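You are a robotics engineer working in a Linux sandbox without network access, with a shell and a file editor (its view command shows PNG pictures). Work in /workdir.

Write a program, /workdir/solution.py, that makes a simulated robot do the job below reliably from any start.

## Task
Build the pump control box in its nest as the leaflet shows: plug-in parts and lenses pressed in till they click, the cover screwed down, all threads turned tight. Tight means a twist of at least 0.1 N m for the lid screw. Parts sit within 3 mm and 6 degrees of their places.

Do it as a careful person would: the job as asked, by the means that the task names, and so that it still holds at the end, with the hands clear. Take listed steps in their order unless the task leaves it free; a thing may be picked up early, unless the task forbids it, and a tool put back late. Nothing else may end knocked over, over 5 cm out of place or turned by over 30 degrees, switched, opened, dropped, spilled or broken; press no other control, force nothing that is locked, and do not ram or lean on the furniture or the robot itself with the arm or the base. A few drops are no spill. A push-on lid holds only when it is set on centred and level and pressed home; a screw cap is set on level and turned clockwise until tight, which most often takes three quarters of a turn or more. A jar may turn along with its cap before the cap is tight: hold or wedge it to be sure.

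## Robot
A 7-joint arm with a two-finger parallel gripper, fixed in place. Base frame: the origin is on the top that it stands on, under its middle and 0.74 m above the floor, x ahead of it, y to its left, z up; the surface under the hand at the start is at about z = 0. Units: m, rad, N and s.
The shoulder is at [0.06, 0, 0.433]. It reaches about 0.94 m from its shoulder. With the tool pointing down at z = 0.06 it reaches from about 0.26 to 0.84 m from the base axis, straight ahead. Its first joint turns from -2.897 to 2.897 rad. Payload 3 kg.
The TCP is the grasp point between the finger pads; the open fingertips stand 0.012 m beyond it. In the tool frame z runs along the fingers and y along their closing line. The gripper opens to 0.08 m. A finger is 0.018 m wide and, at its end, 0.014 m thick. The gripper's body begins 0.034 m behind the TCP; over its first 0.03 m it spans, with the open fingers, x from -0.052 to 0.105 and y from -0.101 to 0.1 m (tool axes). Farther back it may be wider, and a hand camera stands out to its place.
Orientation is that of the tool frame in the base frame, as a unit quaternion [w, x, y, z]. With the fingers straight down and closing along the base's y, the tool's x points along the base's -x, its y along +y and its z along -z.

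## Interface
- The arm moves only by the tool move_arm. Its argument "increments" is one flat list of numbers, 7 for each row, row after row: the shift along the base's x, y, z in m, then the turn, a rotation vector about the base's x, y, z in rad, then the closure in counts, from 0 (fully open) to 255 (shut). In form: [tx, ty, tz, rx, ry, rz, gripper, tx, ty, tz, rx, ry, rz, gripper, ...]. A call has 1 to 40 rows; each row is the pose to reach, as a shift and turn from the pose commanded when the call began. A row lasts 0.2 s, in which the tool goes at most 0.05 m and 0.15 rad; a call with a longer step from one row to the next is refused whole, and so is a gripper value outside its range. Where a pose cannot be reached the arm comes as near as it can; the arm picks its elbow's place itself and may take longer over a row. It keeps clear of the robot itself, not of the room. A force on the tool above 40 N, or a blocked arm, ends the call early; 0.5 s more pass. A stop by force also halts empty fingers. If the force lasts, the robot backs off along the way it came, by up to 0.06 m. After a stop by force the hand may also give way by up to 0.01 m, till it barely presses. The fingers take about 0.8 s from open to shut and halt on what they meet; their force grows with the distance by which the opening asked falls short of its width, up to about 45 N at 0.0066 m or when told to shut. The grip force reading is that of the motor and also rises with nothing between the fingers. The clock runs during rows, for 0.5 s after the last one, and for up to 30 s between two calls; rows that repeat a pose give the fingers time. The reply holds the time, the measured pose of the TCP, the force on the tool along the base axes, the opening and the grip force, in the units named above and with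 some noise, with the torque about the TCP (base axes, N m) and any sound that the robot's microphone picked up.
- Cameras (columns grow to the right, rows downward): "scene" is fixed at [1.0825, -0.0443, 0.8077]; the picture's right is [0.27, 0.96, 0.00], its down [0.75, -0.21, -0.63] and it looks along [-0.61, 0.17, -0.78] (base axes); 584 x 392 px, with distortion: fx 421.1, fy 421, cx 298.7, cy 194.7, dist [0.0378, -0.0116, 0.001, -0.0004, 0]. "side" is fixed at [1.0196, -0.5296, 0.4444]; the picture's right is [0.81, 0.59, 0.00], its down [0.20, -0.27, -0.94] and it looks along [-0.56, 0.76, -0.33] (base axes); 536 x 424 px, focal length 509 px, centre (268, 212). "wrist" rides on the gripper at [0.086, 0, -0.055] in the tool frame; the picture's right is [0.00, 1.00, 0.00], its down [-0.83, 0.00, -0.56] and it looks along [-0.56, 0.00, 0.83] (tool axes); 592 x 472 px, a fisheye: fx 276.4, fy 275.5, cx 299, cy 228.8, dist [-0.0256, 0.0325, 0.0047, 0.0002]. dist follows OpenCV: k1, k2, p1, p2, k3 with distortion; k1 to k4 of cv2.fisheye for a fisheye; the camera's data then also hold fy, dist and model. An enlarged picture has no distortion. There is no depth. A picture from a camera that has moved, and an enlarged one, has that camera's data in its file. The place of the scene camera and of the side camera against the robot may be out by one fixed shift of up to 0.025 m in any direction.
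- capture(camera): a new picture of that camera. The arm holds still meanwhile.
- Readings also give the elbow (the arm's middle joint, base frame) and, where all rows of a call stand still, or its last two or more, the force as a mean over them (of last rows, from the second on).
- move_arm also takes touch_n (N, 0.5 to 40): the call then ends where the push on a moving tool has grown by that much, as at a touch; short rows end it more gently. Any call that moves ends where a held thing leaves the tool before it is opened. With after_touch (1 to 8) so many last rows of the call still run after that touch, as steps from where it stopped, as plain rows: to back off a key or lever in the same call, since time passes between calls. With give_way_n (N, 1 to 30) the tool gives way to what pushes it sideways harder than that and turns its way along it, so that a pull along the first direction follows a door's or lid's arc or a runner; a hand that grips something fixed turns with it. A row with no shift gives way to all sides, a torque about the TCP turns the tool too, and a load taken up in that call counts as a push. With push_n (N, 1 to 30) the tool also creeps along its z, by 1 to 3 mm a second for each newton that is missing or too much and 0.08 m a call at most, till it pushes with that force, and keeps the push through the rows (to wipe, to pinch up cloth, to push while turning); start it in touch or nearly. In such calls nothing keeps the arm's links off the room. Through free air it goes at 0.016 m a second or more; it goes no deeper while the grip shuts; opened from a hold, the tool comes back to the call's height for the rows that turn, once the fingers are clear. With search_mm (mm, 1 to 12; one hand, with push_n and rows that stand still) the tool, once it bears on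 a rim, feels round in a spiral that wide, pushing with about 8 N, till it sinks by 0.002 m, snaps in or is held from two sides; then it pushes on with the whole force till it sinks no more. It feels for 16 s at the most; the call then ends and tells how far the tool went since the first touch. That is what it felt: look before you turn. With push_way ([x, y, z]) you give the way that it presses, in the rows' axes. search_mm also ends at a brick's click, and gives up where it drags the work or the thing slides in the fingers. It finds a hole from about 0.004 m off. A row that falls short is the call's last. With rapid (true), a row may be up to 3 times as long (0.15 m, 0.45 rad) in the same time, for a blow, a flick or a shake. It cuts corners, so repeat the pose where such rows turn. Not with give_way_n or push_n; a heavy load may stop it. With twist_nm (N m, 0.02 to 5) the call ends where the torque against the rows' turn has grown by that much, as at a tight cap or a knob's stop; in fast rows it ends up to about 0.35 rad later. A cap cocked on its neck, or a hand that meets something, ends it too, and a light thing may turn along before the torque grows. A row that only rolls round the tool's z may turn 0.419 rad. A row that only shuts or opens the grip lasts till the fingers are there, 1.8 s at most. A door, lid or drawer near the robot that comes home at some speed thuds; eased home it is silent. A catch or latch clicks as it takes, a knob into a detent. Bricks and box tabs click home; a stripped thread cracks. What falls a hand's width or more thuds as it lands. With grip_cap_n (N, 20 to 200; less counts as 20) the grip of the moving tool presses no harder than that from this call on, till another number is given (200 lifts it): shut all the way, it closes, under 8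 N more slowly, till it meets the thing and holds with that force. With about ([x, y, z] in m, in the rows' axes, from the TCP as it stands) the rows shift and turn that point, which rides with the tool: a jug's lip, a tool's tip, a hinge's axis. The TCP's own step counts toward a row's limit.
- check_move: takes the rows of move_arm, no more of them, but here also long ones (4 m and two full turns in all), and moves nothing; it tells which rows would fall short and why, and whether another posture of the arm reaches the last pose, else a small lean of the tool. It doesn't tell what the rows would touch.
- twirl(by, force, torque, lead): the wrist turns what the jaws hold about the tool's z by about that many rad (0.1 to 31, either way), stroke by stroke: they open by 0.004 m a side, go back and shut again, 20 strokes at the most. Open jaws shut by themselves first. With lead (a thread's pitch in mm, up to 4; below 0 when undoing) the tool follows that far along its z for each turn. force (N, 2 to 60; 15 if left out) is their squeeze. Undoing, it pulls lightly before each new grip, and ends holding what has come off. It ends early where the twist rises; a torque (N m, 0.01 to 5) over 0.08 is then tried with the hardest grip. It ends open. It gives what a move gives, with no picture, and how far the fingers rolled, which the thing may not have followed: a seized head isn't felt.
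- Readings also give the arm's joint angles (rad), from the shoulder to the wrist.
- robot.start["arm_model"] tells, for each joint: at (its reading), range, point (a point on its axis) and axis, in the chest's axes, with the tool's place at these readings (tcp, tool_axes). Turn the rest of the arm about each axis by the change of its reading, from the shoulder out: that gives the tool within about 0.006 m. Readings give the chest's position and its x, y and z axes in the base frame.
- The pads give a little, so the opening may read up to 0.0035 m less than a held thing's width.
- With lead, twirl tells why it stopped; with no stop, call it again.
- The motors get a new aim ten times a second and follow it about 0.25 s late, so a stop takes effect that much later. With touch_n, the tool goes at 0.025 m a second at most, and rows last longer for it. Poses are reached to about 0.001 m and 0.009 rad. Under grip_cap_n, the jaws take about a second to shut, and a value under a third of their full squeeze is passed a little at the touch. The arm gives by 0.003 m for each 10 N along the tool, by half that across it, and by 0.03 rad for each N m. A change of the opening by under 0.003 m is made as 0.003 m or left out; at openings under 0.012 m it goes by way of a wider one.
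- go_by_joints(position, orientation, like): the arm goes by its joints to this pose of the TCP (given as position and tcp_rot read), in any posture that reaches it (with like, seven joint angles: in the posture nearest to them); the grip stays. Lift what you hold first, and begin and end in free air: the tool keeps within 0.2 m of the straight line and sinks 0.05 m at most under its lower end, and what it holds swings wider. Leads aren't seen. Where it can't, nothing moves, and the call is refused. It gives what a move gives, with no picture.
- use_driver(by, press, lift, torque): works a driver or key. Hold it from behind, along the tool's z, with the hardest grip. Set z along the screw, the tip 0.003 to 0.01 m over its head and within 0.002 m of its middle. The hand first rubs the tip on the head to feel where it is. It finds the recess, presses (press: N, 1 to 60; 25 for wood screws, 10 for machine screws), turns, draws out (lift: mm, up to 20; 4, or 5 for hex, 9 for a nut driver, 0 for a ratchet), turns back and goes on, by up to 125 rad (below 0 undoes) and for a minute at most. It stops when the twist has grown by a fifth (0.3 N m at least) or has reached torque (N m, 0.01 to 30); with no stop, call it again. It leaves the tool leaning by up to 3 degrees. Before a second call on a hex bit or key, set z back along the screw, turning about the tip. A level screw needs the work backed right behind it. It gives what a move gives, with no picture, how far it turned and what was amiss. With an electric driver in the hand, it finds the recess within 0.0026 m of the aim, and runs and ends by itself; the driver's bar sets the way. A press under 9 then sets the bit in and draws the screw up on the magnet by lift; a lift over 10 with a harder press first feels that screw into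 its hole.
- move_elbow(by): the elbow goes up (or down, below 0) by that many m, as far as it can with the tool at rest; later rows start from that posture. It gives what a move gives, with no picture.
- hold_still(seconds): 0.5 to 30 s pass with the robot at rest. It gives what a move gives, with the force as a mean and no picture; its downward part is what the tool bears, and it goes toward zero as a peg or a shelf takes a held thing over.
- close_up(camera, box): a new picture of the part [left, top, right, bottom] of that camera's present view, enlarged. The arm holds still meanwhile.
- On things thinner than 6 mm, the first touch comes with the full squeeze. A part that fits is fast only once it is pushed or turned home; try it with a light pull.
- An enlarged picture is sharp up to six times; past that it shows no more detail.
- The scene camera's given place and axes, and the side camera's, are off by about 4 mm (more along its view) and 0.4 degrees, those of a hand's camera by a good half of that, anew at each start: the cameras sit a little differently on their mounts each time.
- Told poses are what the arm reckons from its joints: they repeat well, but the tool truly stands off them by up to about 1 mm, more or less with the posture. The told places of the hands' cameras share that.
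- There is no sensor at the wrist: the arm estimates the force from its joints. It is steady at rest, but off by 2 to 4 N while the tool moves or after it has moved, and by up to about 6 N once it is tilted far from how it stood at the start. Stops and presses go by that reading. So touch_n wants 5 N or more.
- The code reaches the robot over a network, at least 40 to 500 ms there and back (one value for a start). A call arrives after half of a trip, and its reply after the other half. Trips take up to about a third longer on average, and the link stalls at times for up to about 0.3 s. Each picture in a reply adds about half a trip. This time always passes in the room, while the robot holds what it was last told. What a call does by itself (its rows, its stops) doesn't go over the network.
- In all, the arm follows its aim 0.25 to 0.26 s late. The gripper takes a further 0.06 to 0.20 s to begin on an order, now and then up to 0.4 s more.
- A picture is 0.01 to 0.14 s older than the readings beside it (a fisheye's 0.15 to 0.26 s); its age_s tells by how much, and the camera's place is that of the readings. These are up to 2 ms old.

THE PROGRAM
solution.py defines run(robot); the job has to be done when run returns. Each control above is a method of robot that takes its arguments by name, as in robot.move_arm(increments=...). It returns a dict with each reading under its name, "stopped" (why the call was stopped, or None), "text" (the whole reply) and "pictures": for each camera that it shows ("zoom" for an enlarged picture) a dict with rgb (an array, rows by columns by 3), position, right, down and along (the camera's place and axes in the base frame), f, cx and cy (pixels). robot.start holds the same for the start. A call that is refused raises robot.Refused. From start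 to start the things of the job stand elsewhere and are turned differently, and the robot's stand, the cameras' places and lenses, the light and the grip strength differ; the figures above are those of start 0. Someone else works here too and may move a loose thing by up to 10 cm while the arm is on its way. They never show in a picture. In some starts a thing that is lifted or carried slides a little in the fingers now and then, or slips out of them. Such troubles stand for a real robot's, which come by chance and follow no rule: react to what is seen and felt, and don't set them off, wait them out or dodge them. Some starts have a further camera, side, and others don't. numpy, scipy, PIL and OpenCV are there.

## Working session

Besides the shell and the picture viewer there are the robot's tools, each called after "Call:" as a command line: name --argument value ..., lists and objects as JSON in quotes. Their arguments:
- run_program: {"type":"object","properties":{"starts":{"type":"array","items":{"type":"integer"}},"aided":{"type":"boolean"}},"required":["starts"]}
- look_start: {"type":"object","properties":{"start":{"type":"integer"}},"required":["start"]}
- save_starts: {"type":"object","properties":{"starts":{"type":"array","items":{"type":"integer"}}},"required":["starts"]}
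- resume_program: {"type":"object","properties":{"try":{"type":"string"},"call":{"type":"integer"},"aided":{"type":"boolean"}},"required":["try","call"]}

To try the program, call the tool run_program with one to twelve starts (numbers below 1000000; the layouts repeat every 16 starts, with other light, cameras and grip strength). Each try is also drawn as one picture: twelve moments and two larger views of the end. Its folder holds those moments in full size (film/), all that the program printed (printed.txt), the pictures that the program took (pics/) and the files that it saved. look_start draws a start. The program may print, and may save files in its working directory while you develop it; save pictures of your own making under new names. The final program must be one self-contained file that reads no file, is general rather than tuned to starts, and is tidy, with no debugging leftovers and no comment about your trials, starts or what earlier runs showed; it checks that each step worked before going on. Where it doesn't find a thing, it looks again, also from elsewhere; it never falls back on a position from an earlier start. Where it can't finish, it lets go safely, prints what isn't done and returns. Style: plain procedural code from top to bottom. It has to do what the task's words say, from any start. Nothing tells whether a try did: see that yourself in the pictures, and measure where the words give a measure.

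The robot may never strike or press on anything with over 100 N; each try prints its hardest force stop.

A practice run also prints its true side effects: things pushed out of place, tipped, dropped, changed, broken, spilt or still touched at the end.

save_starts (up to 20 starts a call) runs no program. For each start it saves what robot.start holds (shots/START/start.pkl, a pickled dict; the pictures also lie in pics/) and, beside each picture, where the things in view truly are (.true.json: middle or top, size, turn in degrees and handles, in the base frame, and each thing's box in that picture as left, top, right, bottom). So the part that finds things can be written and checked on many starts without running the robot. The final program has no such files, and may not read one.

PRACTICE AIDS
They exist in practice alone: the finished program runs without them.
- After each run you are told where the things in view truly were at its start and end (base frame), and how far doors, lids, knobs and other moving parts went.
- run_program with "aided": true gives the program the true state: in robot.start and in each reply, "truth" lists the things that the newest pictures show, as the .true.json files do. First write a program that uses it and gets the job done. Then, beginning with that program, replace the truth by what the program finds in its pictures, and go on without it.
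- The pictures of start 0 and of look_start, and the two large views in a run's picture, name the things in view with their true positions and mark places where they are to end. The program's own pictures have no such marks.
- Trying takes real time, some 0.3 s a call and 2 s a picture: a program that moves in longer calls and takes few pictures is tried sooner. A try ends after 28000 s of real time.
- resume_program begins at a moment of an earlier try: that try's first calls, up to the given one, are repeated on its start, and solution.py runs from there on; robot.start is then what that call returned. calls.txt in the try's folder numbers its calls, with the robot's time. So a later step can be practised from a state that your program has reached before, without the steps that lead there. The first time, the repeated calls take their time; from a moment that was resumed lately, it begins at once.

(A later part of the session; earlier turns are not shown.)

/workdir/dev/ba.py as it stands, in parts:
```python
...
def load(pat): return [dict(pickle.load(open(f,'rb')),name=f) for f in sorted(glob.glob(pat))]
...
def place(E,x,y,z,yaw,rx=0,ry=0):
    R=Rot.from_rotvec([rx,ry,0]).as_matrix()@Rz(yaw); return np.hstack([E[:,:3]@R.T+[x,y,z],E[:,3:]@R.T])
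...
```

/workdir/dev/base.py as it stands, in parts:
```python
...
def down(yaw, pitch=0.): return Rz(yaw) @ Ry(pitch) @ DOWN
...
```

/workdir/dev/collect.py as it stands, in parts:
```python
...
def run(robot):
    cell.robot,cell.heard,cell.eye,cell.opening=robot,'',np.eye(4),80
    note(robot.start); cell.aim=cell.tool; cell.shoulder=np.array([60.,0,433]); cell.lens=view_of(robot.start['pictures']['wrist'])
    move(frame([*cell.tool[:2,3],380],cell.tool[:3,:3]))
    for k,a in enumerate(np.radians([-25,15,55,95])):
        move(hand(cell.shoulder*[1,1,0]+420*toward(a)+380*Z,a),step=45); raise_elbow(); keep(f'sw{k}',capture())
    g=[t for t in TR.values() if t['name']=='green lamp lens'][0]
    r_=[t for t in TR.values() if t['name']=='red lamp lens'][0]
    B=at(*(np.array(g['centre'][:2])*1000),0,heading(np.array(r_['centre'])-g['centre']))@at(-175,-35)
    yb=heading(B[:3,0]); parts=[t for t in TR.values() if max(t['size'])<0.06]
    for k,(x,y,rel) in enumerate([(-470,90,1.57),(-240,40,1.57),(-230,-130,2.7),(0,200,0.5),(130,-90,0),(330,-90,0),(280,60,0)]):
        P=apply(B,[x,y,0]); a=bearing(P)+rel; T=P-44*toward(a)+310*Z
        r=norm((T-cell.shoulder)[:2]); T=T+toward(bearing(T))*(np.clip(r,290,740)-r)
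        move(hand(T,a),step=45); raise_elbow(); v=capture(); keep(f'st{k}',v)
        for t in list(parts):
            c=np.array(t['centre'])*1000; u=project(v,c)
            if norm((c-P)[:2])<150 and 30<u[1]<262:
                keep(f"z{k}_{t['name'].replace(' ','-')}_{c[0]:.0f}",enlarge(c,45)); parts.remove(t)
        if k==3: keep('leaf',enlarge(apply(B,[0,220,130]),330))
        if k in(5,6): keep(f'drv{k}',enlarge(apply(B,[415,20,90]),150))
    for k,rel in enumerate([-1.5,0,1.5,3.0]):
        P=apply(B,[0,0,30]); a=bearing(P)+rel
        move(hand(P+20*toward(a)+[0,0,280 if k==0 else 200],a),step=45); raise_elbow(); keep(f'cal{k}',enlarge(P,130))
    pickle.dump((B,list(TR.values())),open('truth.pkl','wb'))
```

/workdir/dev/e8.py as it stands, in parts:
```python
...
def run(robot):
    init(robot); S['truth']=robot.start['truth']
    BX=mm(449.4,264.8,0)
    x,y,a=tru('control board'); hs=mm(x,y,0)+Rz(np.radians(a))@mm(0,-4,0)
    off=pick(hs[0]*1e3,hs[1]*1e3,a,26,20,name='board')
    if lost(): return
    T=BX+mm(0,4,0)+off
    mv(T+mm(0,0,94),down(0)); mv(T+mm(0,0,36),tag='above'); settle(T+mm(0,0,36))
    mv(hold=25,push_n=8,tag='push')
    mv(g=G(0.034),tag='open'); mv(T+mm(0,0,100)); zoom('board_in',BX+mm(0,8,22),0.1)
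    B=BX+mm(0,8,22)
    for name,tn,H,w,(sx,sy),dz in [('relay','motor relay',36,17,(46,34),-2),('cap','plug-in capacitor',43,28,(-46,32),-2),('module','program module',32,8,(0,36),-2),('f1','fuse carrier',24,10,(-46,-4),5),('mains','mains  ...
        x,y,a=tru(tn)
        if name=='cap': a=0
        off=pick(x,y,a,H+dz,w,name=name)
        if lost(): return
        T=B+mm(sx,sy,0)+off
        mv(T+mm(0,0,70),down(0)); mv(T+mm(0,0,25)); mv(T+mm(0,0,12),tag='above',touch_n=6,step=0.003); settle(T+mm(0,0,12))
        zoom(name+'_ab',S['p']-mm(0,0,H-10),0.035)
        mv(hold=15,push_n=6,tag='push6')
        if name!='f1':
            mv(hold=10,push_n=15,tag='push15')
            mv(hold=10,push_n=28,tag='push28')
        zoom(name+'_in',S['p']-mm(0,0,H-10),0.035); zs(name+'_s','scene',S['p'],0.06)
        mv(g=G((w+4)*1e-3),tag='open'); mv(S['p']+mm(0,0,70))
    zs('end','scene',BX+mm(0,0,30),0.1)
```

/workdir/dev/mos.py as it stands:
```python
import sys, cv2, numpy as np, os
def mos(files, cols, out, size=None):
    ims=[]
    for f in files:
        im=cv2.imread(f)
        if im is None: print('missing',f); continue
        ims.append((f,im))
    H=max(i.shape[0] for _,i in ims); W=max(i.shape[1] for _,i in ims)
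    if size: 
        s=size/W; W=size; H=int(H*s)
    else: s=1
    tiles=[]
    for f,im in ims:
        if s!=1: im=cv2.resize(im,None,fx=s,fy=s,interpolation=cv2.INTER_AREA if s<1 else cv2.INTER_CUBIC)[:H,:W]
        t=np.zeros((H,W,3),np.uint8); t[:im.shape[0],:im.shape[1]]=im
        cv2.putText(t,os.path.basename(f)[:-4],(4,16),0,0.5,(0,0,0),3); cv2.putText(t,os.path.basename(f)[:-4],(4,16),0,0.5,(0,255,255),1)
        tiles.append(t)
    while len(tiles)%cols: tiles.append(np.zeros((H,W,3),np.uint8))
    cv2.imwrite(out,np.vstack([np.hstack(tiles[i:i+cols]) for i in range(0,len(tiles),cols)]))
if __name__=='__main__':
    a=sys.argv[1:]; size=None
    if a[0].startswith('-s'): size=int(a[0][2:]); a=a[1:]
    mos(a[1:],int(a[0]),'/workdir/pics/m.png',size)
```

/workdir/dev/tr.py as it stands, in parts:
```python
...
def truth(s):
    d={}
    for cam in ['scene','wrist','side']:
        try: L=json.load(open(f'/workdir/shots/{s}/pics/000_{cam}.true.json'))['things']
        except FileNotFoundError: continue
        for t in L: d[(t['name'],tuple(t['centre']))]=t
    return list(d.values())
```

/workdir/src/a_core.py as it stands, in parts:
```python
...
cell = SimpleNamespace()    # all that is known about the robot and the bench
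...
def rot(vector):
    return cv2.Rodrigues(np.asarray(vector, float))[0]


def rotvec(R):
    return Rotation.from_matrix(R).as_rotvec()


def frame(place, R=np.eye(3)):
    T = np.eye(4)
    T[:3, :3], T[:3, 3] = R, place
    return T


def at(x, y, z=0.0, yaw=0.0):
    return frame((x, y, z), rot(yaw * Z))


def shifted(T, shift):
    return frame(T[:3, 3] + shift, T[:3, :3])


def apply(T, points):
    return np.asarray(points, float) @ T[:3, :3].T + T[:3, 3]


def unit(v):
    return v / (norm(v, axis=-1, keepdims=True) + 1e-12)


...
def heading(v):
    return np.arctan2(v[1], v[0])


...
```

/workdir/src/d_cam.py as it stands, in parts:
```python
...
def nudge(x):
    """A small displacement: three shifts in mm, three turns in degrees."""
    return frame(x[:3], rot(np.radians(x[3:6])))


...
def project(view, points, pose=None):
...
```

View /workdir/pics/m.png

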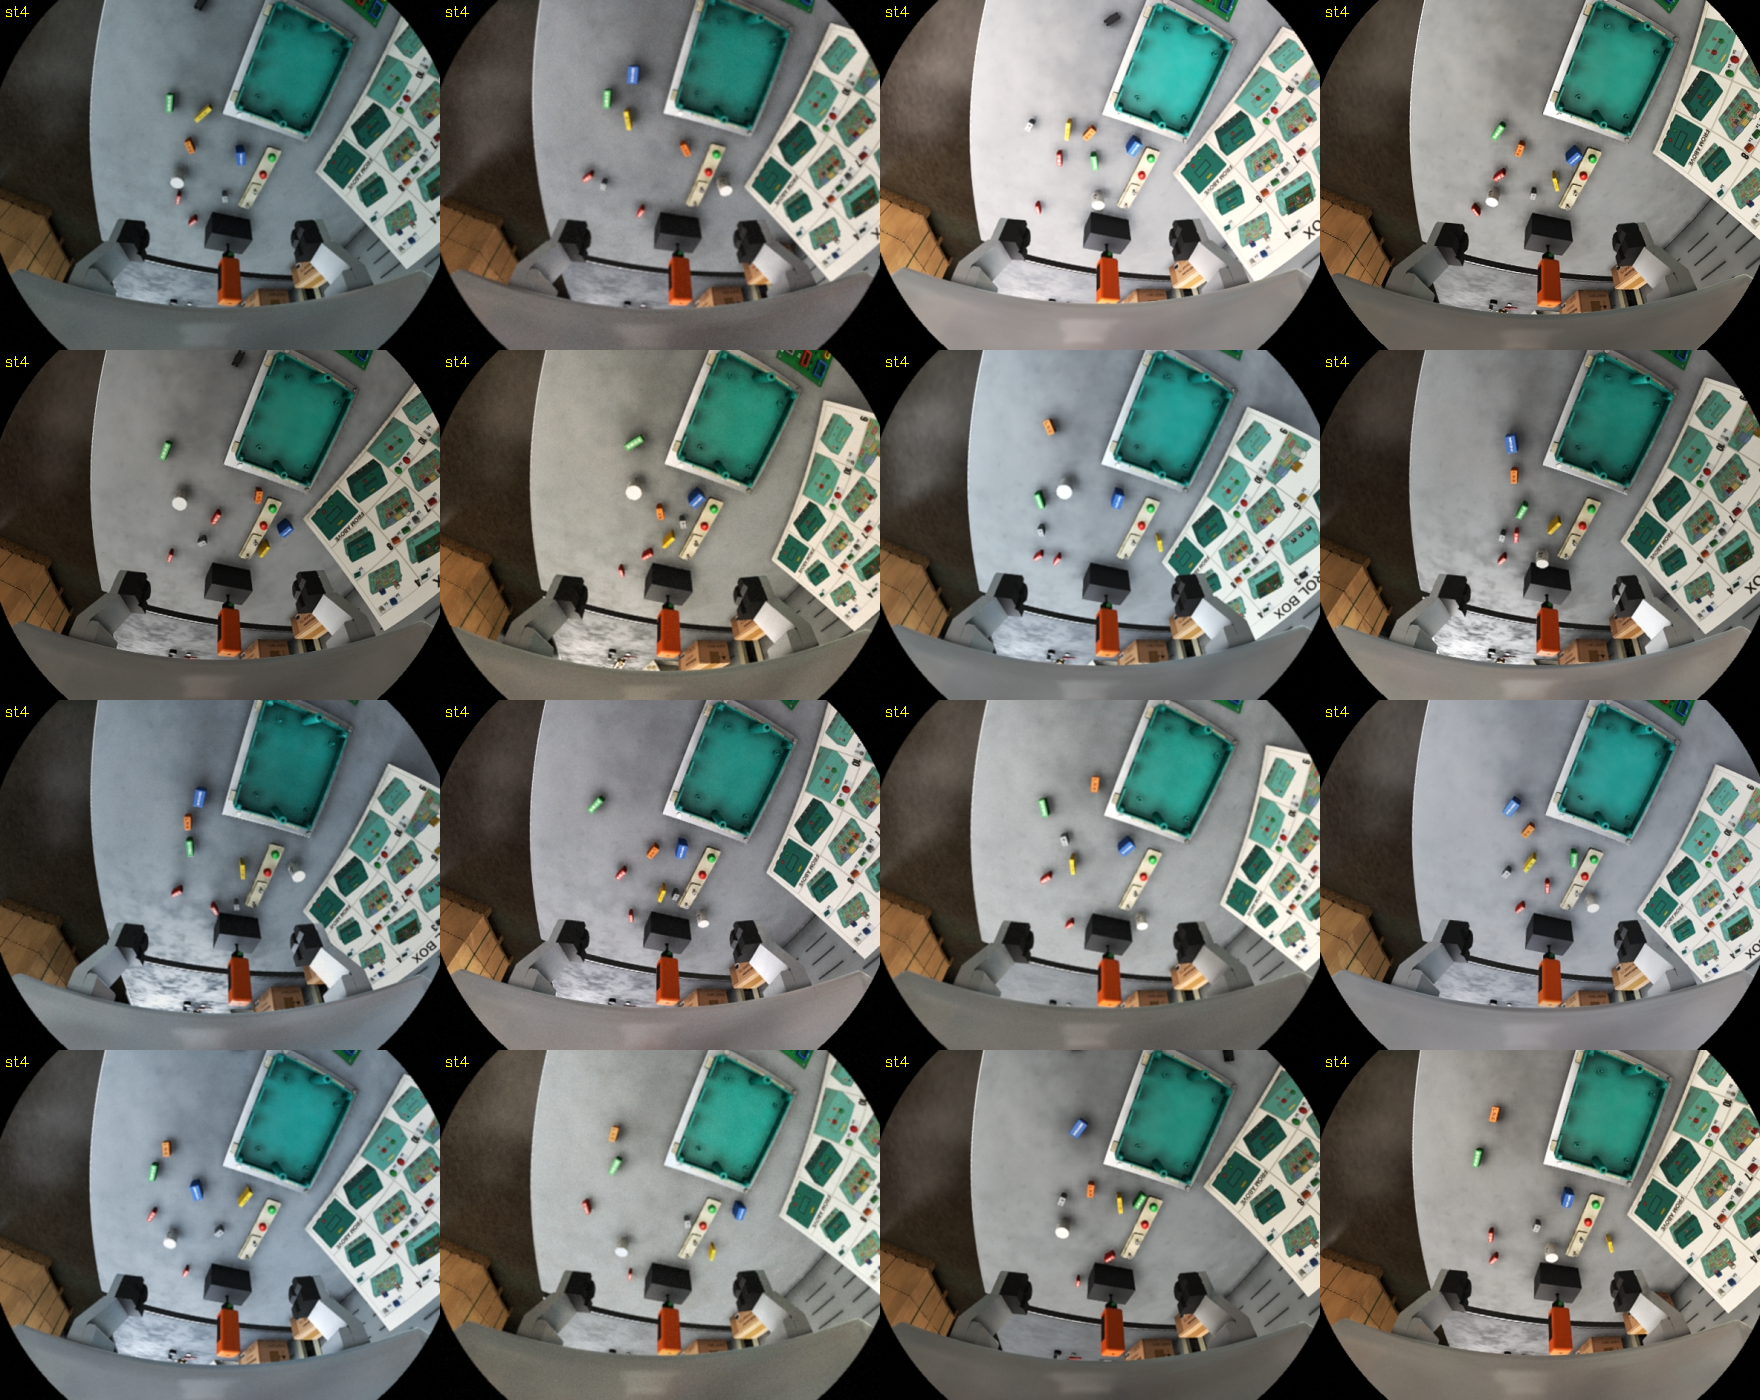

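```bash
cd /workdir && python3 dev/mos.py -s200 9 $(for n in sensor capacitor grommet fuse; do ls data/*/z*$n*.png | head -18; done)
```

```text
(no output)
```

View /workdir/pics/m.png

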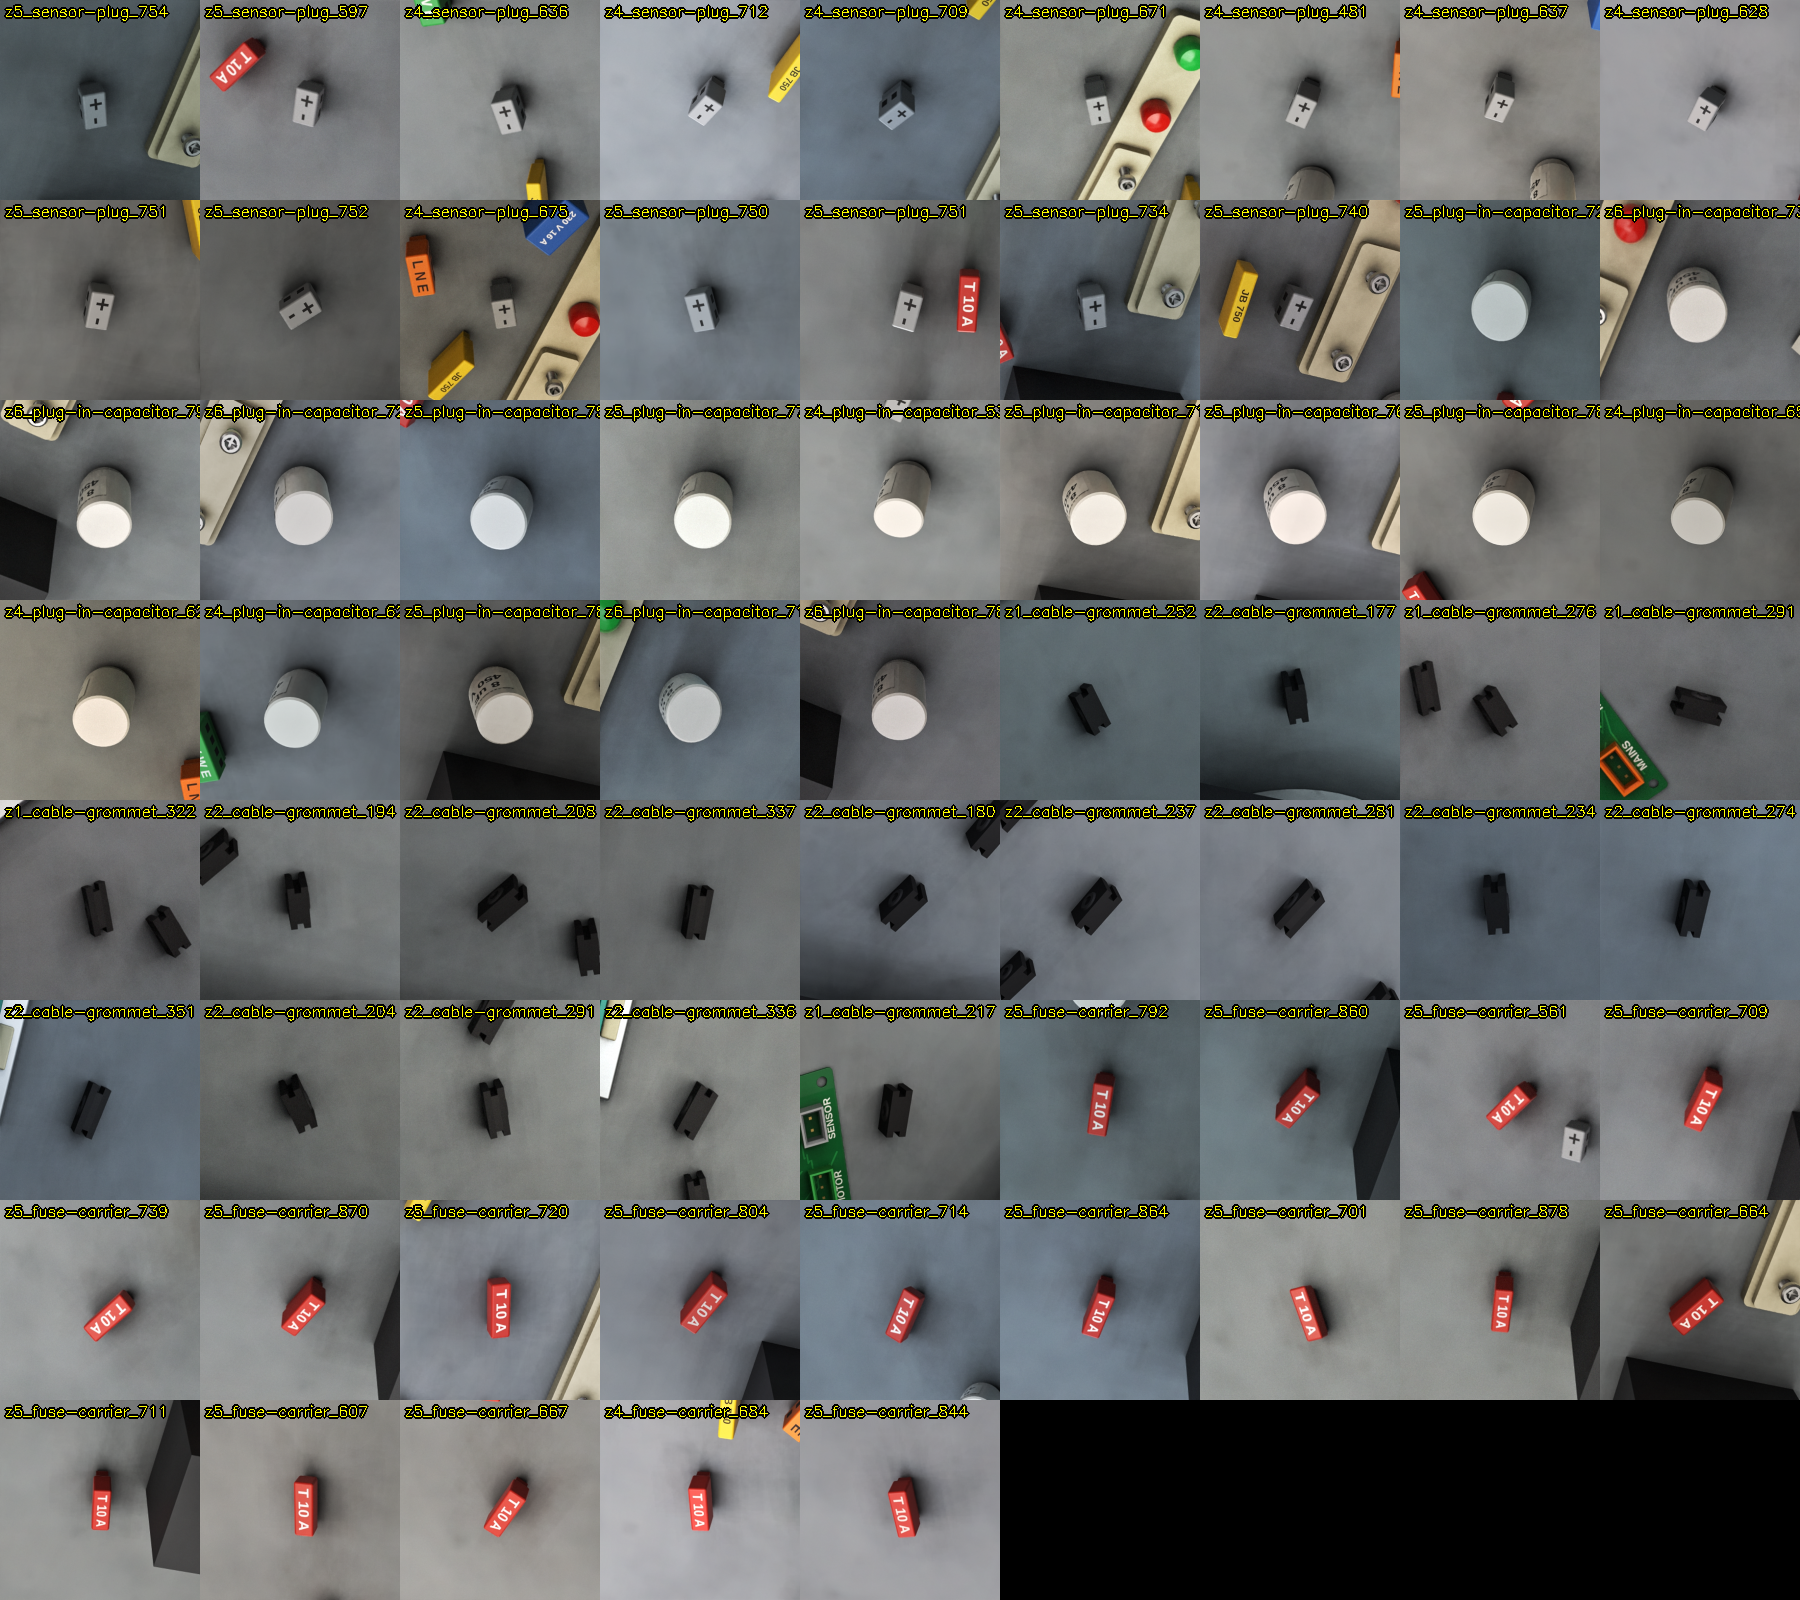

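```bash
cd /workdir && python3 dev/mos.py 3 data/0/cal[013].png data/2/cal[12].png data/8/drv6.png
```

```text
(no output)
```

View /workdir/pics/m.png

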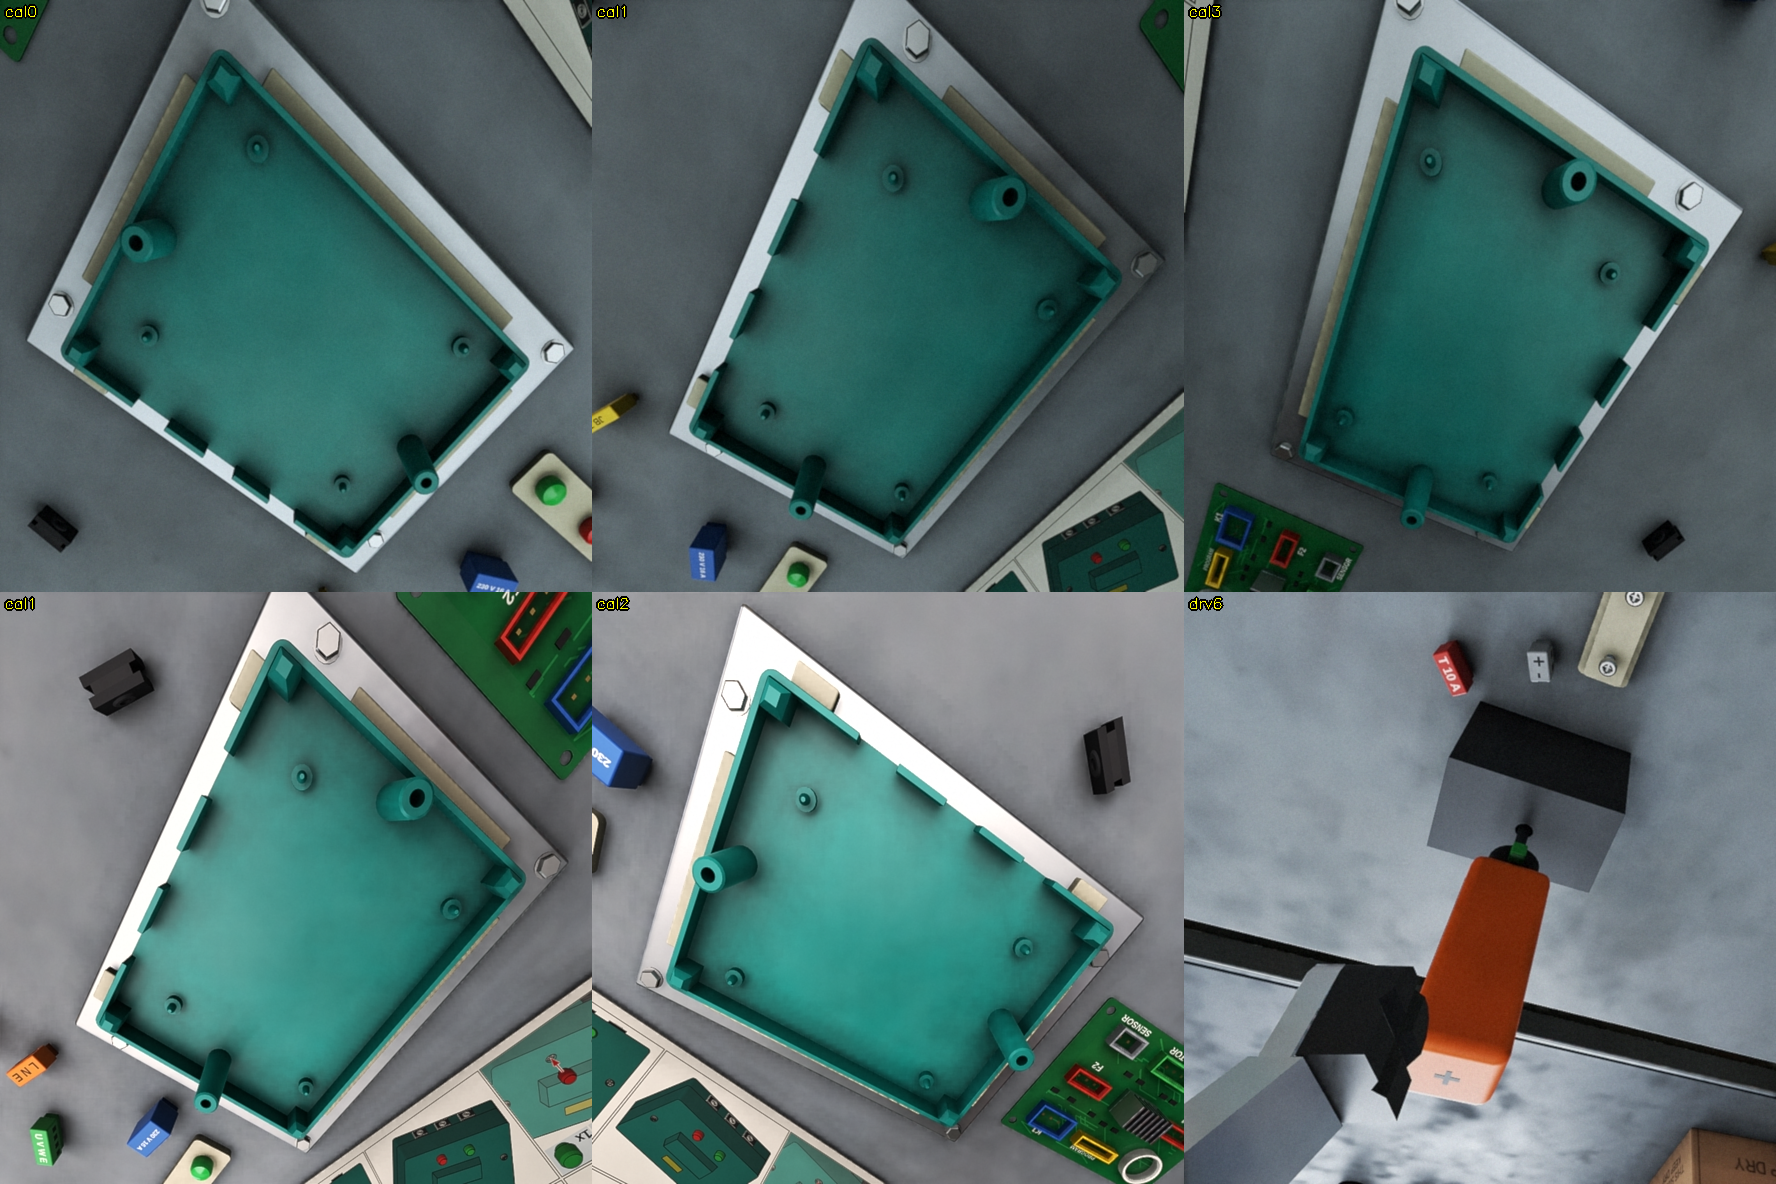

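```bash
cd /workdir && cat > src/b_shapes.py <<'E'


# ---------------------------------------------------------------- shapes

def block(x, y, low, high, length, width, corner=0.0, edge=0.0):
    """An upright block: its middle, its half sizes, the radius of its corners and of its edges."""
    return [x, y, (low + high) / 2, length / 2, width / 2, (high - low) / 2, max(corner, edge), edge]


def drum(x, y, low, high, diameter, edge=0.0):
    return block(x, y, low, high, diameter, diameter, diameter / 2, edge)


def girdle(half_x, half_y, corner, spacing):
    """Points round a rounded rectangle, and the outward direction at each."""
    a, b = half_x - corner, half_y - corner
    ends = np.cumsum([0, 2 * b, np.pi / 2 * corner, 2 * a, np.pi / 2 * corner])
    count = max(4, int(ends[-1] / spacing))
    along = (np.arange(count) + 0.5) / count * ends[-1]
    turn = np.interp(along, ends, np.array([0, 0, 1, 1, 2]) * np.pi / 2)
    out = np.c_[np.cos(turn), np.sin(turn), 0 * turn]
    points = corner * out + np.c_[np.interp(along, ends, [a, a, a, -a, -a]),
                                  np.interp(along, ends, [-b, b, b, b, b]), 0 * turn]
    return np.r_[points, -points], np.r_[out, -out]


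def edges_of(solid, owner, spacing):
    """Rows of: point on the core, the normals of the two faces that meet, radius, owner."""
    middle, (hx, hy, hz), corner, edge = np.array(solid[:3]), solid[3:6], solid[6], solid[7]
    points, outs = girdle(hx - edge, hy - edge, corner - edge, min(spacing, (hx + hy) / 3))
    if hz == 0:
        return [[*(middle + p), *Z, *-Z, *np.cross(Z, out), 0, -1] for p, out in zip(points, outs)]
    rows = [[*(middle + p + up * (hz - edge) * Z), *(up * Z), *out, *np.cross(Z, out), edge, owner]
            for up in (-1, 1) for p, out in zip(points, outs)]
    heights = np.arange(edge - hz + min(spacing / 2, hz - edge), hz - edge, spacing)
    return rows + [[*(middle + [i * (hx - corner), j * (hy - corner), z]), *(i * X), *(j * Y), *Z, corner, owner]
                   for i in (-1, 1) for j in (-1, 1) for z in heights]


def skin_of(solids, spacing):
    """Points on the sides and the underside of solids."""
    points = []
    for solid in solids:
        ring = girdle(solid[3], solid[4], solid[6], spacing)[0]
        heights = np.linspace(-solid[5], solid[5], 2 + int(2 * solid[5] / spacing))
        points += [ring + solid[:3] + z * Z for z in heights] + [ring / 2 + solid[:3] - solid[5] * Z]
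    return np.vstack(points)


def shape(solids, marks=(), extras=(), colour=None, repeat=2 * np.pi, rolls=()):
    """Solids and flat marks are matched in pictures; extras only take up room.

    repeat is the turn after which it looks the same; rolls are the turns that lay it down.
    """
    solids = np.array(solids, float)
    low, high = (solids[:, :3] - solids[:, 3:6]).min(0), (solids[:, :3] + solids[:, 3:6]).max(0)
    radius = norm(high - low) / 2
    edges = [row for owner, solid in enumerate([*solids, *marks]) for row in edges_of(solid, owner, radius / 16)]
    skin, middle = skin_of(solids, radius / 10), (low + high) / 2
    rests = []
    for R in [np.eye(3)] + [rot(np.radians(roll)) for roll in rolls]:
        rests.append(frame(-(R @ middle) * [1, 1, 0] - (skin @ R[2]).min() * Z, R))
    return SimpleNamespace(solids=np.array([*solids, *extras], float), edges=np.array(edges), skin=skin,
                           size=high - low, middle=middle, radius=radius, colour=colour, repeat=repeat, rests=rests)


def plug(length, width, height, colour):
    return shape([block(0, 0, 8, height, length, width, edge=1.0), block(0, 0, 0, 8, length - 3, width - 3)],
                 colour=colour, repeat=np.pi, rolls=[(90, 0, 0), (0, 90, 0), (180, 0, 0)])


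def lens(colour):
    return shape([drum(0, 0, 6, 20, 16.8, edge=4), drum(0, 0, 0, 6, 12)], colour=colour, repeat=0,
                 rolls=[(90, 0, 0), (180, 0, 0)])


SHAPES = {
    "mains plug": plug(26, 12, 25, "orange"),
    "motor plug": plug(33, 12, 25, "green"),
    "sensor plug": plug(19, 12, 25, "grey"),
    "fuse": plug(28, 10, 24, "red"),
    "module": plug(35, 8, 32, "yellow"),
    "relay": plug(29, 17, 36, "blue"),
    "capacitor": shape([drum(0, 0, 8, 43, 28, edge=1.0), drum(0, 0, 0, 8, 23)], colour="grey", repeat=0,
                       rolls=[(90, 0, 0), (180, 0, 0)]),
    "grommet": shape([block(0, 0, 0, 18, 20.5, 4), *(block(0, y, 0, 18, 26, 3.55) for y in (-3.73, 3.73))],
                     colour="black", repeat=np.pi, rolls=[(90, 0, 0), (0, 90, 0)]),
    "green lens": lens("green"),
    "red lens": lens("red"),
    "screw": shape([drum(0, 0, 20, 24, 10.8, edge=0.8), drum(0, 0, 0, 20, 6)], colour="grey", repeat=0,
                   rolls=[(83, 0, 0), (180, 0, 0)]),
}

SOCKETS = [("relay", 46, 34), ("capacitor", -46, 32), ("module", 0, 36), ("fuse", -46, -4), ("fuse", 46, -4),
           ("sensor plug", 46, -40), ("motor plug", 0, -40), ("mains plug", -46, -40)]

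SHAPES["board"] = shape(
    [block(0, 0, 0, 2, 150, 114, corner=3), block(0, -4, 2, 28, 28, 20)]
    + [block(x, y, 2, 11, *(SHAPES[kind].size[:2] + 2.6), corner=15.3 * (kind == "capacitor")) for kind, x, y in SOCKETS],
    marks=[drum(x, y, 2, 2, 6) for x in (-68, 68) for y in (-50, 50)], colour="green")

SHAPES["cover"] = shape(
    [block(0, 0, 0, 42, 200, 152, corner=5, edge=2), block(0, 0, 42, 58, 82, 37, edge=2)],
    marks=[*(drum(x, 0, 42, 42, 6.4) for x in (-86, 86)), *(drum(x, -48, 42, 42, 12) for x in (-26, 26)),
           block(0, 50, 42, 42, 36.6, 14)], colour="teal")

SHAPES["base"] = shape(
    [block(0, 0, 10, 14, 200, 152, corner=5), block(0, 74.5, 14, 32, 192, 3),
     *(block(x, 0, 14, 32, 3, 144) for x in (-98.5, 98.5)),
     *(block(x, -74.5, 14, 32, length, 3) for x, length in ((-76.25, 39.5), (-23, 25), (23, 25), (76.25, 39.5))),
     *(drum(x, 0, 14, 70.7, 12) for x in (-86, 86))],
    marks=[*(drum(x, 0, 70.7, 70.7, 5.2) for x in (-86, 86)),
           *(drum(x, y, 20, 20, 9.8) for x in (-68, 68) for y in (-42, 58))],
    extras=[block(0, 0, 0, 10, 236, 188), *(block(x, y, 14, 40, 12, 12) for x in (-94, 94) for y in (-70, 70))],
    colour="teal")


def depth_in(solids, points):
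    """The distance of points from the nearest solid, below zero inside it."""
    q = np.abs(points[:, None] - solids[:, :3]) - solids[:, 3:6]
    flat = q[..., :2] + solids[:, 6:7]
    side = norm(np.maximum(flat, 0), axis=-1) + np.minimum(flat.max(-1), 0) - solids[:, 6]
    return (np.hypot(np.maximum(side, 0), np.maximum(q[..., 2], 0)) + np.minimum(np.maximum(side, q[..., 2]), 0)).min(1)


def blocked(solids, points, eye):
    """For each point and each solid, whether the solid lies between the point and the eye."""
    half = solids[:, 3:6] + 0.03 - 0.12 * solids[:, 6:7] * [1, 1, 0]
    ray = (eye - points + 1e-9)[:, None]
    middle, spread = (solids[:, :3] - points[:, None]) / ray, half / np.abs(ray)
    return np.maximum((middle - spread).max(-1), 0) < np.minimum((middle + spread).min(-1), 1)
E
python3 - <<'E'
s=open('/workdir/src/b_shapes.py').read()
s=s.replace('"""Rows of: point on the core, the normals of the two faces that meet, radius, owner."""','"""Rows of: point on the core, normals of the two faces that meet there, direction, radius, owner."""')
open('/workdir/src/b_shapes.py','w').write(s)
E
cat > src/e_fit.py <<'E'


# ---------------------------------------------------------------- matching shapes to pictures

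def outline(view, form, pose, others=()):
    """The edges of a shape that a view can show: points and directions in its own frame, and weights."""
    eye = apply(inv(pose), view.pose[:3, 3])
    core, first, second, along = (form.edges[:, k:k + 3] for k in (0, 3, 6, 9))
    radius, owner = form.edges[:, 12], form.edges[:, 13]
    ray = unit(eye - core)
    a, b = (first * ray).sum(1), (second * ray).sum(1)
    crease = (a > 0) & (b > 0)
    out = unit(np.where(crease[:, None], first + second, abs(b)[:, None] * first + abs(a)[:, None] * second))
    keep = (a * b < 0) | (crease & (radius < 2.5) & (np.minimum(a, b) > 0.1))
    points, along, crease = (core + radius[:, None] * out)[keep], along[keep], crease[keep]
    hits = blocked(form.solids, points + 0.1 * ray[keep] * (owner[keep] < 0)[:, None], eye)
    keep = ~(hits & (owner[keep, None] != np.arange(len(form.solids)))).any(1)
    whole = max(np.where(crease, 0.3, 1.0)[keep].sum(), 1)
    for solids, T in others:
        keep &= ~blocked(solids, apply(inv(T) @ pose, points), apply(inv(T), view.pose[:3, 3])).any(1)
    return points[keep], along[keep], np.where(crease, 0.3, 1.0)[keep] / whole


def in_picture(view, points, directions):
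    """Where edge points fall in a picture, the directions across them, and the pixels per mm."""
    spots = project(view, points)
    along = project(view, points + directions) - spots
    return spots, unit(along)[:, ::-1] * [1, -1], view.f[0] / norm(points - view.pose[:3, 3], axis=1), norm(along, axis=1)


def trace(view, form, pose, reach, others=()):
    """Looks across each edge of a shape, reach mm to either side, for the edge in the picture."""
    if view.soft is None:
        view.soft = cv2.GaussianBlur(np.sqrt(view.rgb.astype(np.float32)), (0, 0), 0.8)
    points, along, weight = outline(view, form, pose, others)
    spots, across, scale, length = in_picture(view, apply(pose, points), along @ pose[:3, :3].T)
    keep = ((spots > 4) & (spots < view.size - 5)).all(1)
    if keep.sum() < 5:
        return None
    points, spots, across, scale = points[keep], spots[keep], across[keep], scale[keep]
    weight = weight[keep] * np.clip(2 * length[keep] / scale, 0.2, 1)
    span = max(2.0, reach * np.median(scale))
    steps = np.arange(-np.ceil(span) - 1.5, np.ceil(span) + 1.6, 0.5)
    profile = 0
    for aside in (-2, -1, 0, 1, 2):
        grid = (spots + aside * across[:, ::-1] * [1, -1])[:, None] + steps[:, None] * across[:, None]
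        profile = profile + cv2.remap(view.soft, grid.astype(np.float32), None, cv2.INTER_LINEAR,
                                      borderMode=cv2.BORDER_REPLICATE) / 5
    slope, steps = norm(profile[:, 2:] - profile[:, :-2], axis=2), steps[2:-2]
    left, middle, right = slope[:, :-2], slope[:, 1:-1], slope[:, 2:]
    peaks = middle * ((middle >= left) & (middle > right))
    best = np.arange(len(spots)), (np.sqrt(peaks) * np.exp(-(steps / span) ** 2)).argmax(1)
    offset = steps[best[1]] + 0.25 * (left - right)[best] / np.minimum((left - 2 * middle + right)[best], -1e-3)
    strength = np.clip((peaks[best] - 0.1) / 0.2, 0, 1)
    close = np.exp(-(offset / np.maximum(1.0, (0.35 + form.radius / 200) * scale)) ** 2)
    return SimpleNamespace(view=view, points=points, spots=spots + offset[:, None] * across,
                           across=across / scale[:, None], weight=weight * strength,
                           shown=weight.sum(), support=weight @ (strength * close) / weight.sum())


def fit(views, form, pose, slack, reaches, others=(), axes=np.eye(3), eye_slack=np.zeros(6)):
    """Moves a shape till its edges lie on those in the pictures.

    slack tells how far each of the six ways of a nudge is expected to go, along the given axes;
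    eye_slack does the same for the camera on its mount.
    """
    pivot = frame(apply(pose, form.middle), axes)
    slack, x = np.r_[slack, eye_slack], np.zeros(12)
    free = np.flatnonzero(slack)

    def moved(x):
        return pivot @ nudge(x[:6] * slack[:6]) @ inv(pivot) @ pose, cell.eye @ nudge(x[6:] * slack[6:])

    def misses(x):
        T, eye = moved(x)
        return np.concatenate([((project(t.view, apply(T, t.points), t.view.told @ eye) - t.spots) * t.across).sum(1)
                               for t in traces])

    for reach in reaches:
        for view in views:
            view.pose = view.told @ moved(x)[1]
        traces = [t for t in (trace(view, form, moved(x)[0], reach, others) for view in views) if t]
        if not traces:
            return SimpleNamespace(pose=pose, eye=cell.eye, support=0.0, shown=0.0)
        miss = misses(x)
        slopes = np.array([misses(x + 0.01 * np.eye(12)[k]) - miss for k in free]).T / 0.01
        trust, step = 1500 * np.concatenate([t.weight for t in traces]), np.zeros(len(free))
        for _ in range(6):
            weight = trust / (1 + ((miss + slopes @ step) / (0.35 * reach)) ** 2)
            step = -np.linalg.solve(slopes.T * weight @ slopes + np.eye(len(free)), slopes.T @ (weight * miss) + x[free])
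        x[free] += step
    pose, eye = moved(x)
    return SimpleNamespace(pose=pose, eye=eye, support=np.mean([t.support for t in traces]),
                           shown=np.mean([t.shown for t in traces]))


def ground(view, spots, height):
    """Where the rays through pixels meet a level plane."""
    flat = (np.asarray(spots, float) - view.centre) / view.f
    if view.fisheye is None:
        rays = np.concatenate([flat, np.ones_like(flat[..., :1])], -1)
    else:
        angles = np.linspace(0, 1.5, 300)
        bent = angles * (1 + sum(k * angles ** (2 * i + 2) for i, k in enumerate(view.fisheye)))
        angle = np.interp(norm(flat, axis=-1, keepdims=True), bent, angles)
        rays = np.concatenate([unit(flat) * np.sin(angle), np.cos(angle)], -1)
    rays = rays @ view.pose[:3, :3].T
    return view.pose[:3, 3] + rays * (height - view.pose[2, 3]) / np.minimum(rays[..., 2:], -0.05)


def edge_maps(view, corner, zoom, size):
    """For eight directions, how well an edge runs near each pixel of a rescaled cut-out."""
    soft = cv2.GaussianBlur(np.sqrt(view.rgb.astype(np.float32)), (0, 0), max(0.7, 0.7 / zoom))
    cut = cv2.warpAffine(soft, np.c_[zoom * np.eye(2), -zoom * corner], (size, size), borderMode=cv2.BORDER_REPLICATE)
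    dx, dy = cv2.Sobel(cut, cv2.CV_32F, 1, 0) / 8, cv2.Sobel(cut, cv2.CV_32F, 0, 1) / 8
    full = np.sqrt((dx ** 2 + dy ** 2).sum(2)) + 1e-6
    maps = []
    for angle in np.arange(8) * np.pi / 8:
        part = norm(dx * np.cos(angle) + dy * np.sin(angle), axis=2)
        sharp = part - 0.8 * cv2.blur(part, (9, 9))
        edge = np.clip(sharp / 0.3, 0, 1) * (part / full) ** 6
        maps.append(cv2.GaussianBlur(cv2.dilate(edge.astype(np.float32), np.ones((3, 3))), (0, 0), 1.0))
    return np.array(maps)


def match(view, form, place, radius, rests, others=(), yaws=None):
    """The best pose of a shape that rests, in one of the given ways, within radius of a place."""
    grain = form.radius / 36
    middle = place + form.middle[2] * Z
    zoom = norm(middle - view.pose[:3, 3]) / view.f[0] / grain
    wide = int(radius / grain / 2 + 1) * 2
    size = 2 * (wide + 90)
    corner = project(view, middle) - size / 2 / zoom
    maps = edge_maps(view, corner, zoom, size).ravel()
    shifts = np.mgrid[-wide:wide + 1:2, -wide:wide + 1:2].reshape(2, -1).T
    found = []
    for rest in rests:
        turns = np.arange(0, (form.repeat if abs(rest[2, 2]) > 0.9 else 2 * np.pi) + 0.01, np.radians(5))
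        tries = []
        for yaw in turns if yaws is None else yaws:
            pose = at(*place, yaw) @ rest
            points, along, weight = outline(view, form, pose)
            spots, across = in_picture(view, apply(pose, points), along @ pose[:3, :3].T)[:2]
            cells = np.clip(np.round((spots - corner) * zoom).astype(int), wide, size - wide - 1)
            way = np.round(np.arctan2(across[:, 1], across[:, 0]) * 8 / np.pi).astype(int) % 8
            scores = maps[(way * size ** 2 + cells @ [1, size]) + (shifts @ [1, size])[:, None]] @ weight
            here = apply(pose, form.middle)
            there = ground(view, project(view, here) + shifts[scores.argmax()] / zoom, here[2])
            tries.append((scores.max(), shifted(pose, there - here)))
        tries.sort(key=lambda item: -item[0])
        found += [fit([view], form, pose, (9, 9, 0, 0, 0, 9), grain * np.array([5, 3, 2, 1, 1]), others)
                  for _, pose in tries[:4]]
    return max(found, key=lambda result: result.support)
E
cat > dev/off.py <<'E'
import sys,glob,pickle,time,os
G=globals()
for f in sorted(glob.glob('/workdir/src/[a-z]_*.py')): exec(compile(open(f).read(),f,'exec'),G)
np.set_printoptions(precision=2,suppress=True,linewidth=170)
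cell.eye=np.eye(4); cell.shoulder=np.array([60.,0,433])
def V(s,n):
    v=pickle.load(open(f'/workdir/data/{s}/{n}.pkl' if not n.startswith('/') else n,'rb')); v.pose=v.told@cell.eye; v.soft=None; v.name=n; return v
def TRUTH(s): return pickle.load(open(f'/workdir/data/{s}/truth.pkl','rb'))
NAMES={'cable grommet':'grommet','control board':'board','control box cover':'cover','fuse carrier':'fuse','motor relay':'relay','program module':'module','plug-in capacitor':'capacitor','green lamp lens':'green lens','red lamp lens':'red lens','lid screw':'screw'}
def tpose(t):
    c=np.array(t['centre'])*1000; k=NAMES.get(t['name'],t['name']); return k,at(c[0],c[1],4 if k in('screw','green lens','red lens') else 0,np.radians(t['yaw']))
def draw(v,form,pose,im=None,s=1,col=(255,0,255),others=()):
    if im is None: im=cv2.resize(v.rgb,None,fx=s,fy=s,interpolation=cv2.INTER_CUBIC)[:,:,::-1].copy()
    p,a,w=outline(v,form,pose,others)
    for u,ww in zip((project(v,apply(pose,p))+.5)*s-.5,w):
        if abs(u).max()<5000: cv2.circle(im,tuple((u*16).astype(int)),16,col if ww>0.5*w.max() else (0,255,255),-1,cv2.LINE_AA,4)
    return im
def sheet(ims,cols,out='/workdir/pics/m.png',size=None):
    if size: ims=[cv2.resize(i,None,fx=size/i.shape[1],fy=size/i.shape[1],interpolation=cv2.INTER_AREA) for i in ims]
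    H=max(i.shape[0] for i in ims);W=max(i.shape[1] for i in ims)
    ims=[cv2.copyMakeBorder(i,0,H-i.shape[0],0,W-i.shape[1],0) for i in ims]
    while len(ims)%cols: ims.append(np.zeros_like(ims[0]))
    cv2.imwrite(out,np.vstack([np.hstack(ims[i:i+cols]) for i in range(0,len(ims),cols)]))
def label(im,t):
    cv2.putText(im,t,(4,22),0,0.8,(0,0,0),4); cv2.putText(im,t,(4,22),0,0.8,(0,255,255),2); return im
def xyy(T): return np.array([*T[:3,3],np.degrees(heading(T[:3,0]))])
E
cat > dev/t1.py <<'E'
exec(open('/workdir/dev/off.py').read())
ims=[];E={}
for s in range(16):
    cell.eye=np.eye(4)
    B,T=TRUTH(s); vs=[V(s,f'cal{k}') for k in range(4)]; t0=time.time()
    r=match(vs[0],SHAPES['base'],B[:3,3]+[10,-8,0],25,[np.eye(4)]); t1=time.time()
    c=fit(vs,SHAPES['base'],r.pose,(5,5,0,0,0,3),(6,4,3,2,1,1,.6,.6),eye_slack=(3,3,3,.3,.3,.3))
    per=[]
    cell.eye=c.eye
    for v in vs:
        q=fit([v],SHAPES['base'],c.pose,(5,5,5,0,0,3),(1,.6,.6)); per.append(xyy(q.pose)-xyy(c.pose))
    E[s]=(c.eye,c.pose)
    print(s,'%.2f %.2f'%(r.support,c.support),xyy(inv(B)@c.pose),c.eye[:3,3],np.degrees(rotvec(c.eye[:3,:3])),np.abs(per).max(0),'%.1f %.1f'%(t1-t0,time.time()-t1))
    if s in(0,2): ims+=[draw(v,SHAPES['base'],c.pose,s=1.5) for v in vs[1:3]]
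sheet(ims,2); pickle.dump(E,open('/workdir/dev/eyes.pkl','wb'))
E
python3 dev/t1.py
```

```text
0 0.65 0.67 [-0.23 -0.93  0.    0.29] [ 1.56 -4.08 -2.96] [-1.1  -0.1  -0.34] [0.66 0.2  1.58 0.4 ] 0.2 0.1
1 0.71 0.83 [-0.89 -1.48  0.   -0.37] [-0.8   1.29 -1.15] [-0.21  0.04  0.06] [0.1  0.1  0.37 0.19] 0.2 0.1
2 0.50 0.72 [-1.28  0.09  0.   -0.04] [ 1.65 -0.21 -3.25] [-0.43 -0.   -0.07] [0.94 0.59 0.4  0.25] 0.2 0.1
3 0.67 0.68 [-1.08 -2.13  0.    0.12] [ 0.37  1.16 -2.32] [-0.15  0.13  0.1 ] [0.38 0.27 0.54 0.17] 0.2 0.1
4 0.47 0.86 [-0.05 -1.05  0.   -0.1 ] [-0.32  0.4  -0.35] [-0.16  0.21  0.15] [0.11 0.12 0.42 0.19] 0.2 0.1
5 0.55 0.68 [-1.56 -0.92  0.   -0.25] [ 0.12 -1.52 -1.19] [-0.66 -0.02 -0.03] [0.1  0.18 0.51 0.13] 0.2 0.1
6 0.65 0.60 [-1.57 -0.65  0.   -0.15] [ 3.47  3.12 -0.87] [ 0.37 -0.22 -0.18] [0.26 0.82 1.77 0.4 ] 0.2 0.1
7 0.49 0.54 [ -2.64  -1.36   0.   179.41] [-0.27  0.92 -4.07] [-0.14  0.18  0.13] [  0.35   0.34   1.07 359.39] 0.2 0.1
8 0.80 0.63 [-2.85  2.96  0.   -1.04] [ 1.29 -2.72 -1.28] [-0.53  0.01  0.01] [1.   0.63 0.69 0.3 ] 0.2 0.1
9 0.64 0.66 [-1.32 -0.32  0.    0.3 ] [ 3.13 -4.38 -3.77] [-1.03 -0.27 -0.34] [0.48 0.46 0.76 0.28] 0.2 0.1
10 0.66 0.79 [ 0.1  -0.32  0.   -0.22] [-3.64 -0.3  -2.58] [-0.06  0.32  0.23] [0.51 0.17 0.33 0.23] 0.2 0.1
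11 0.71 0.85 [-1.    0.57  0.   -0.17] [-0.61  0.6  -1.32] [-0.12 -0.04 -0.02] [0.06 0.05 0.78 0.24] 0.2 0.1
12 0.68 0.61 [-0.69  0.18  0.    0.01] [ 1.7  -1.95 -4.91] [-0.53  0.02 -0.02] [0.6  0.4  0.84 0.16] 0.2 0.1
13 0.48 0.85 [-0.83 -0.36  0.   -0.21] [-0.94 -0.21 -4.01] [-0.19  0.17  0.19] [0.11 0.26 0.27 0.02] 0.2 0.1
14 0.73 0.81 [-0.17 -1.16  0.   -0.14] [-2.95 -1.23 -1.34] [-0.38  0.41  0.23] [0.51 0.28 0.59 0.2 ] 0.2 0.1
15 0.53 0.78 [-2.11  4.03  0.   -1.23] [ 2.14 -2.05 -3.58] [-0.7  -0.22 -0.19] [0.29 0.71 0.37 0.14] 0.2 0.1
```

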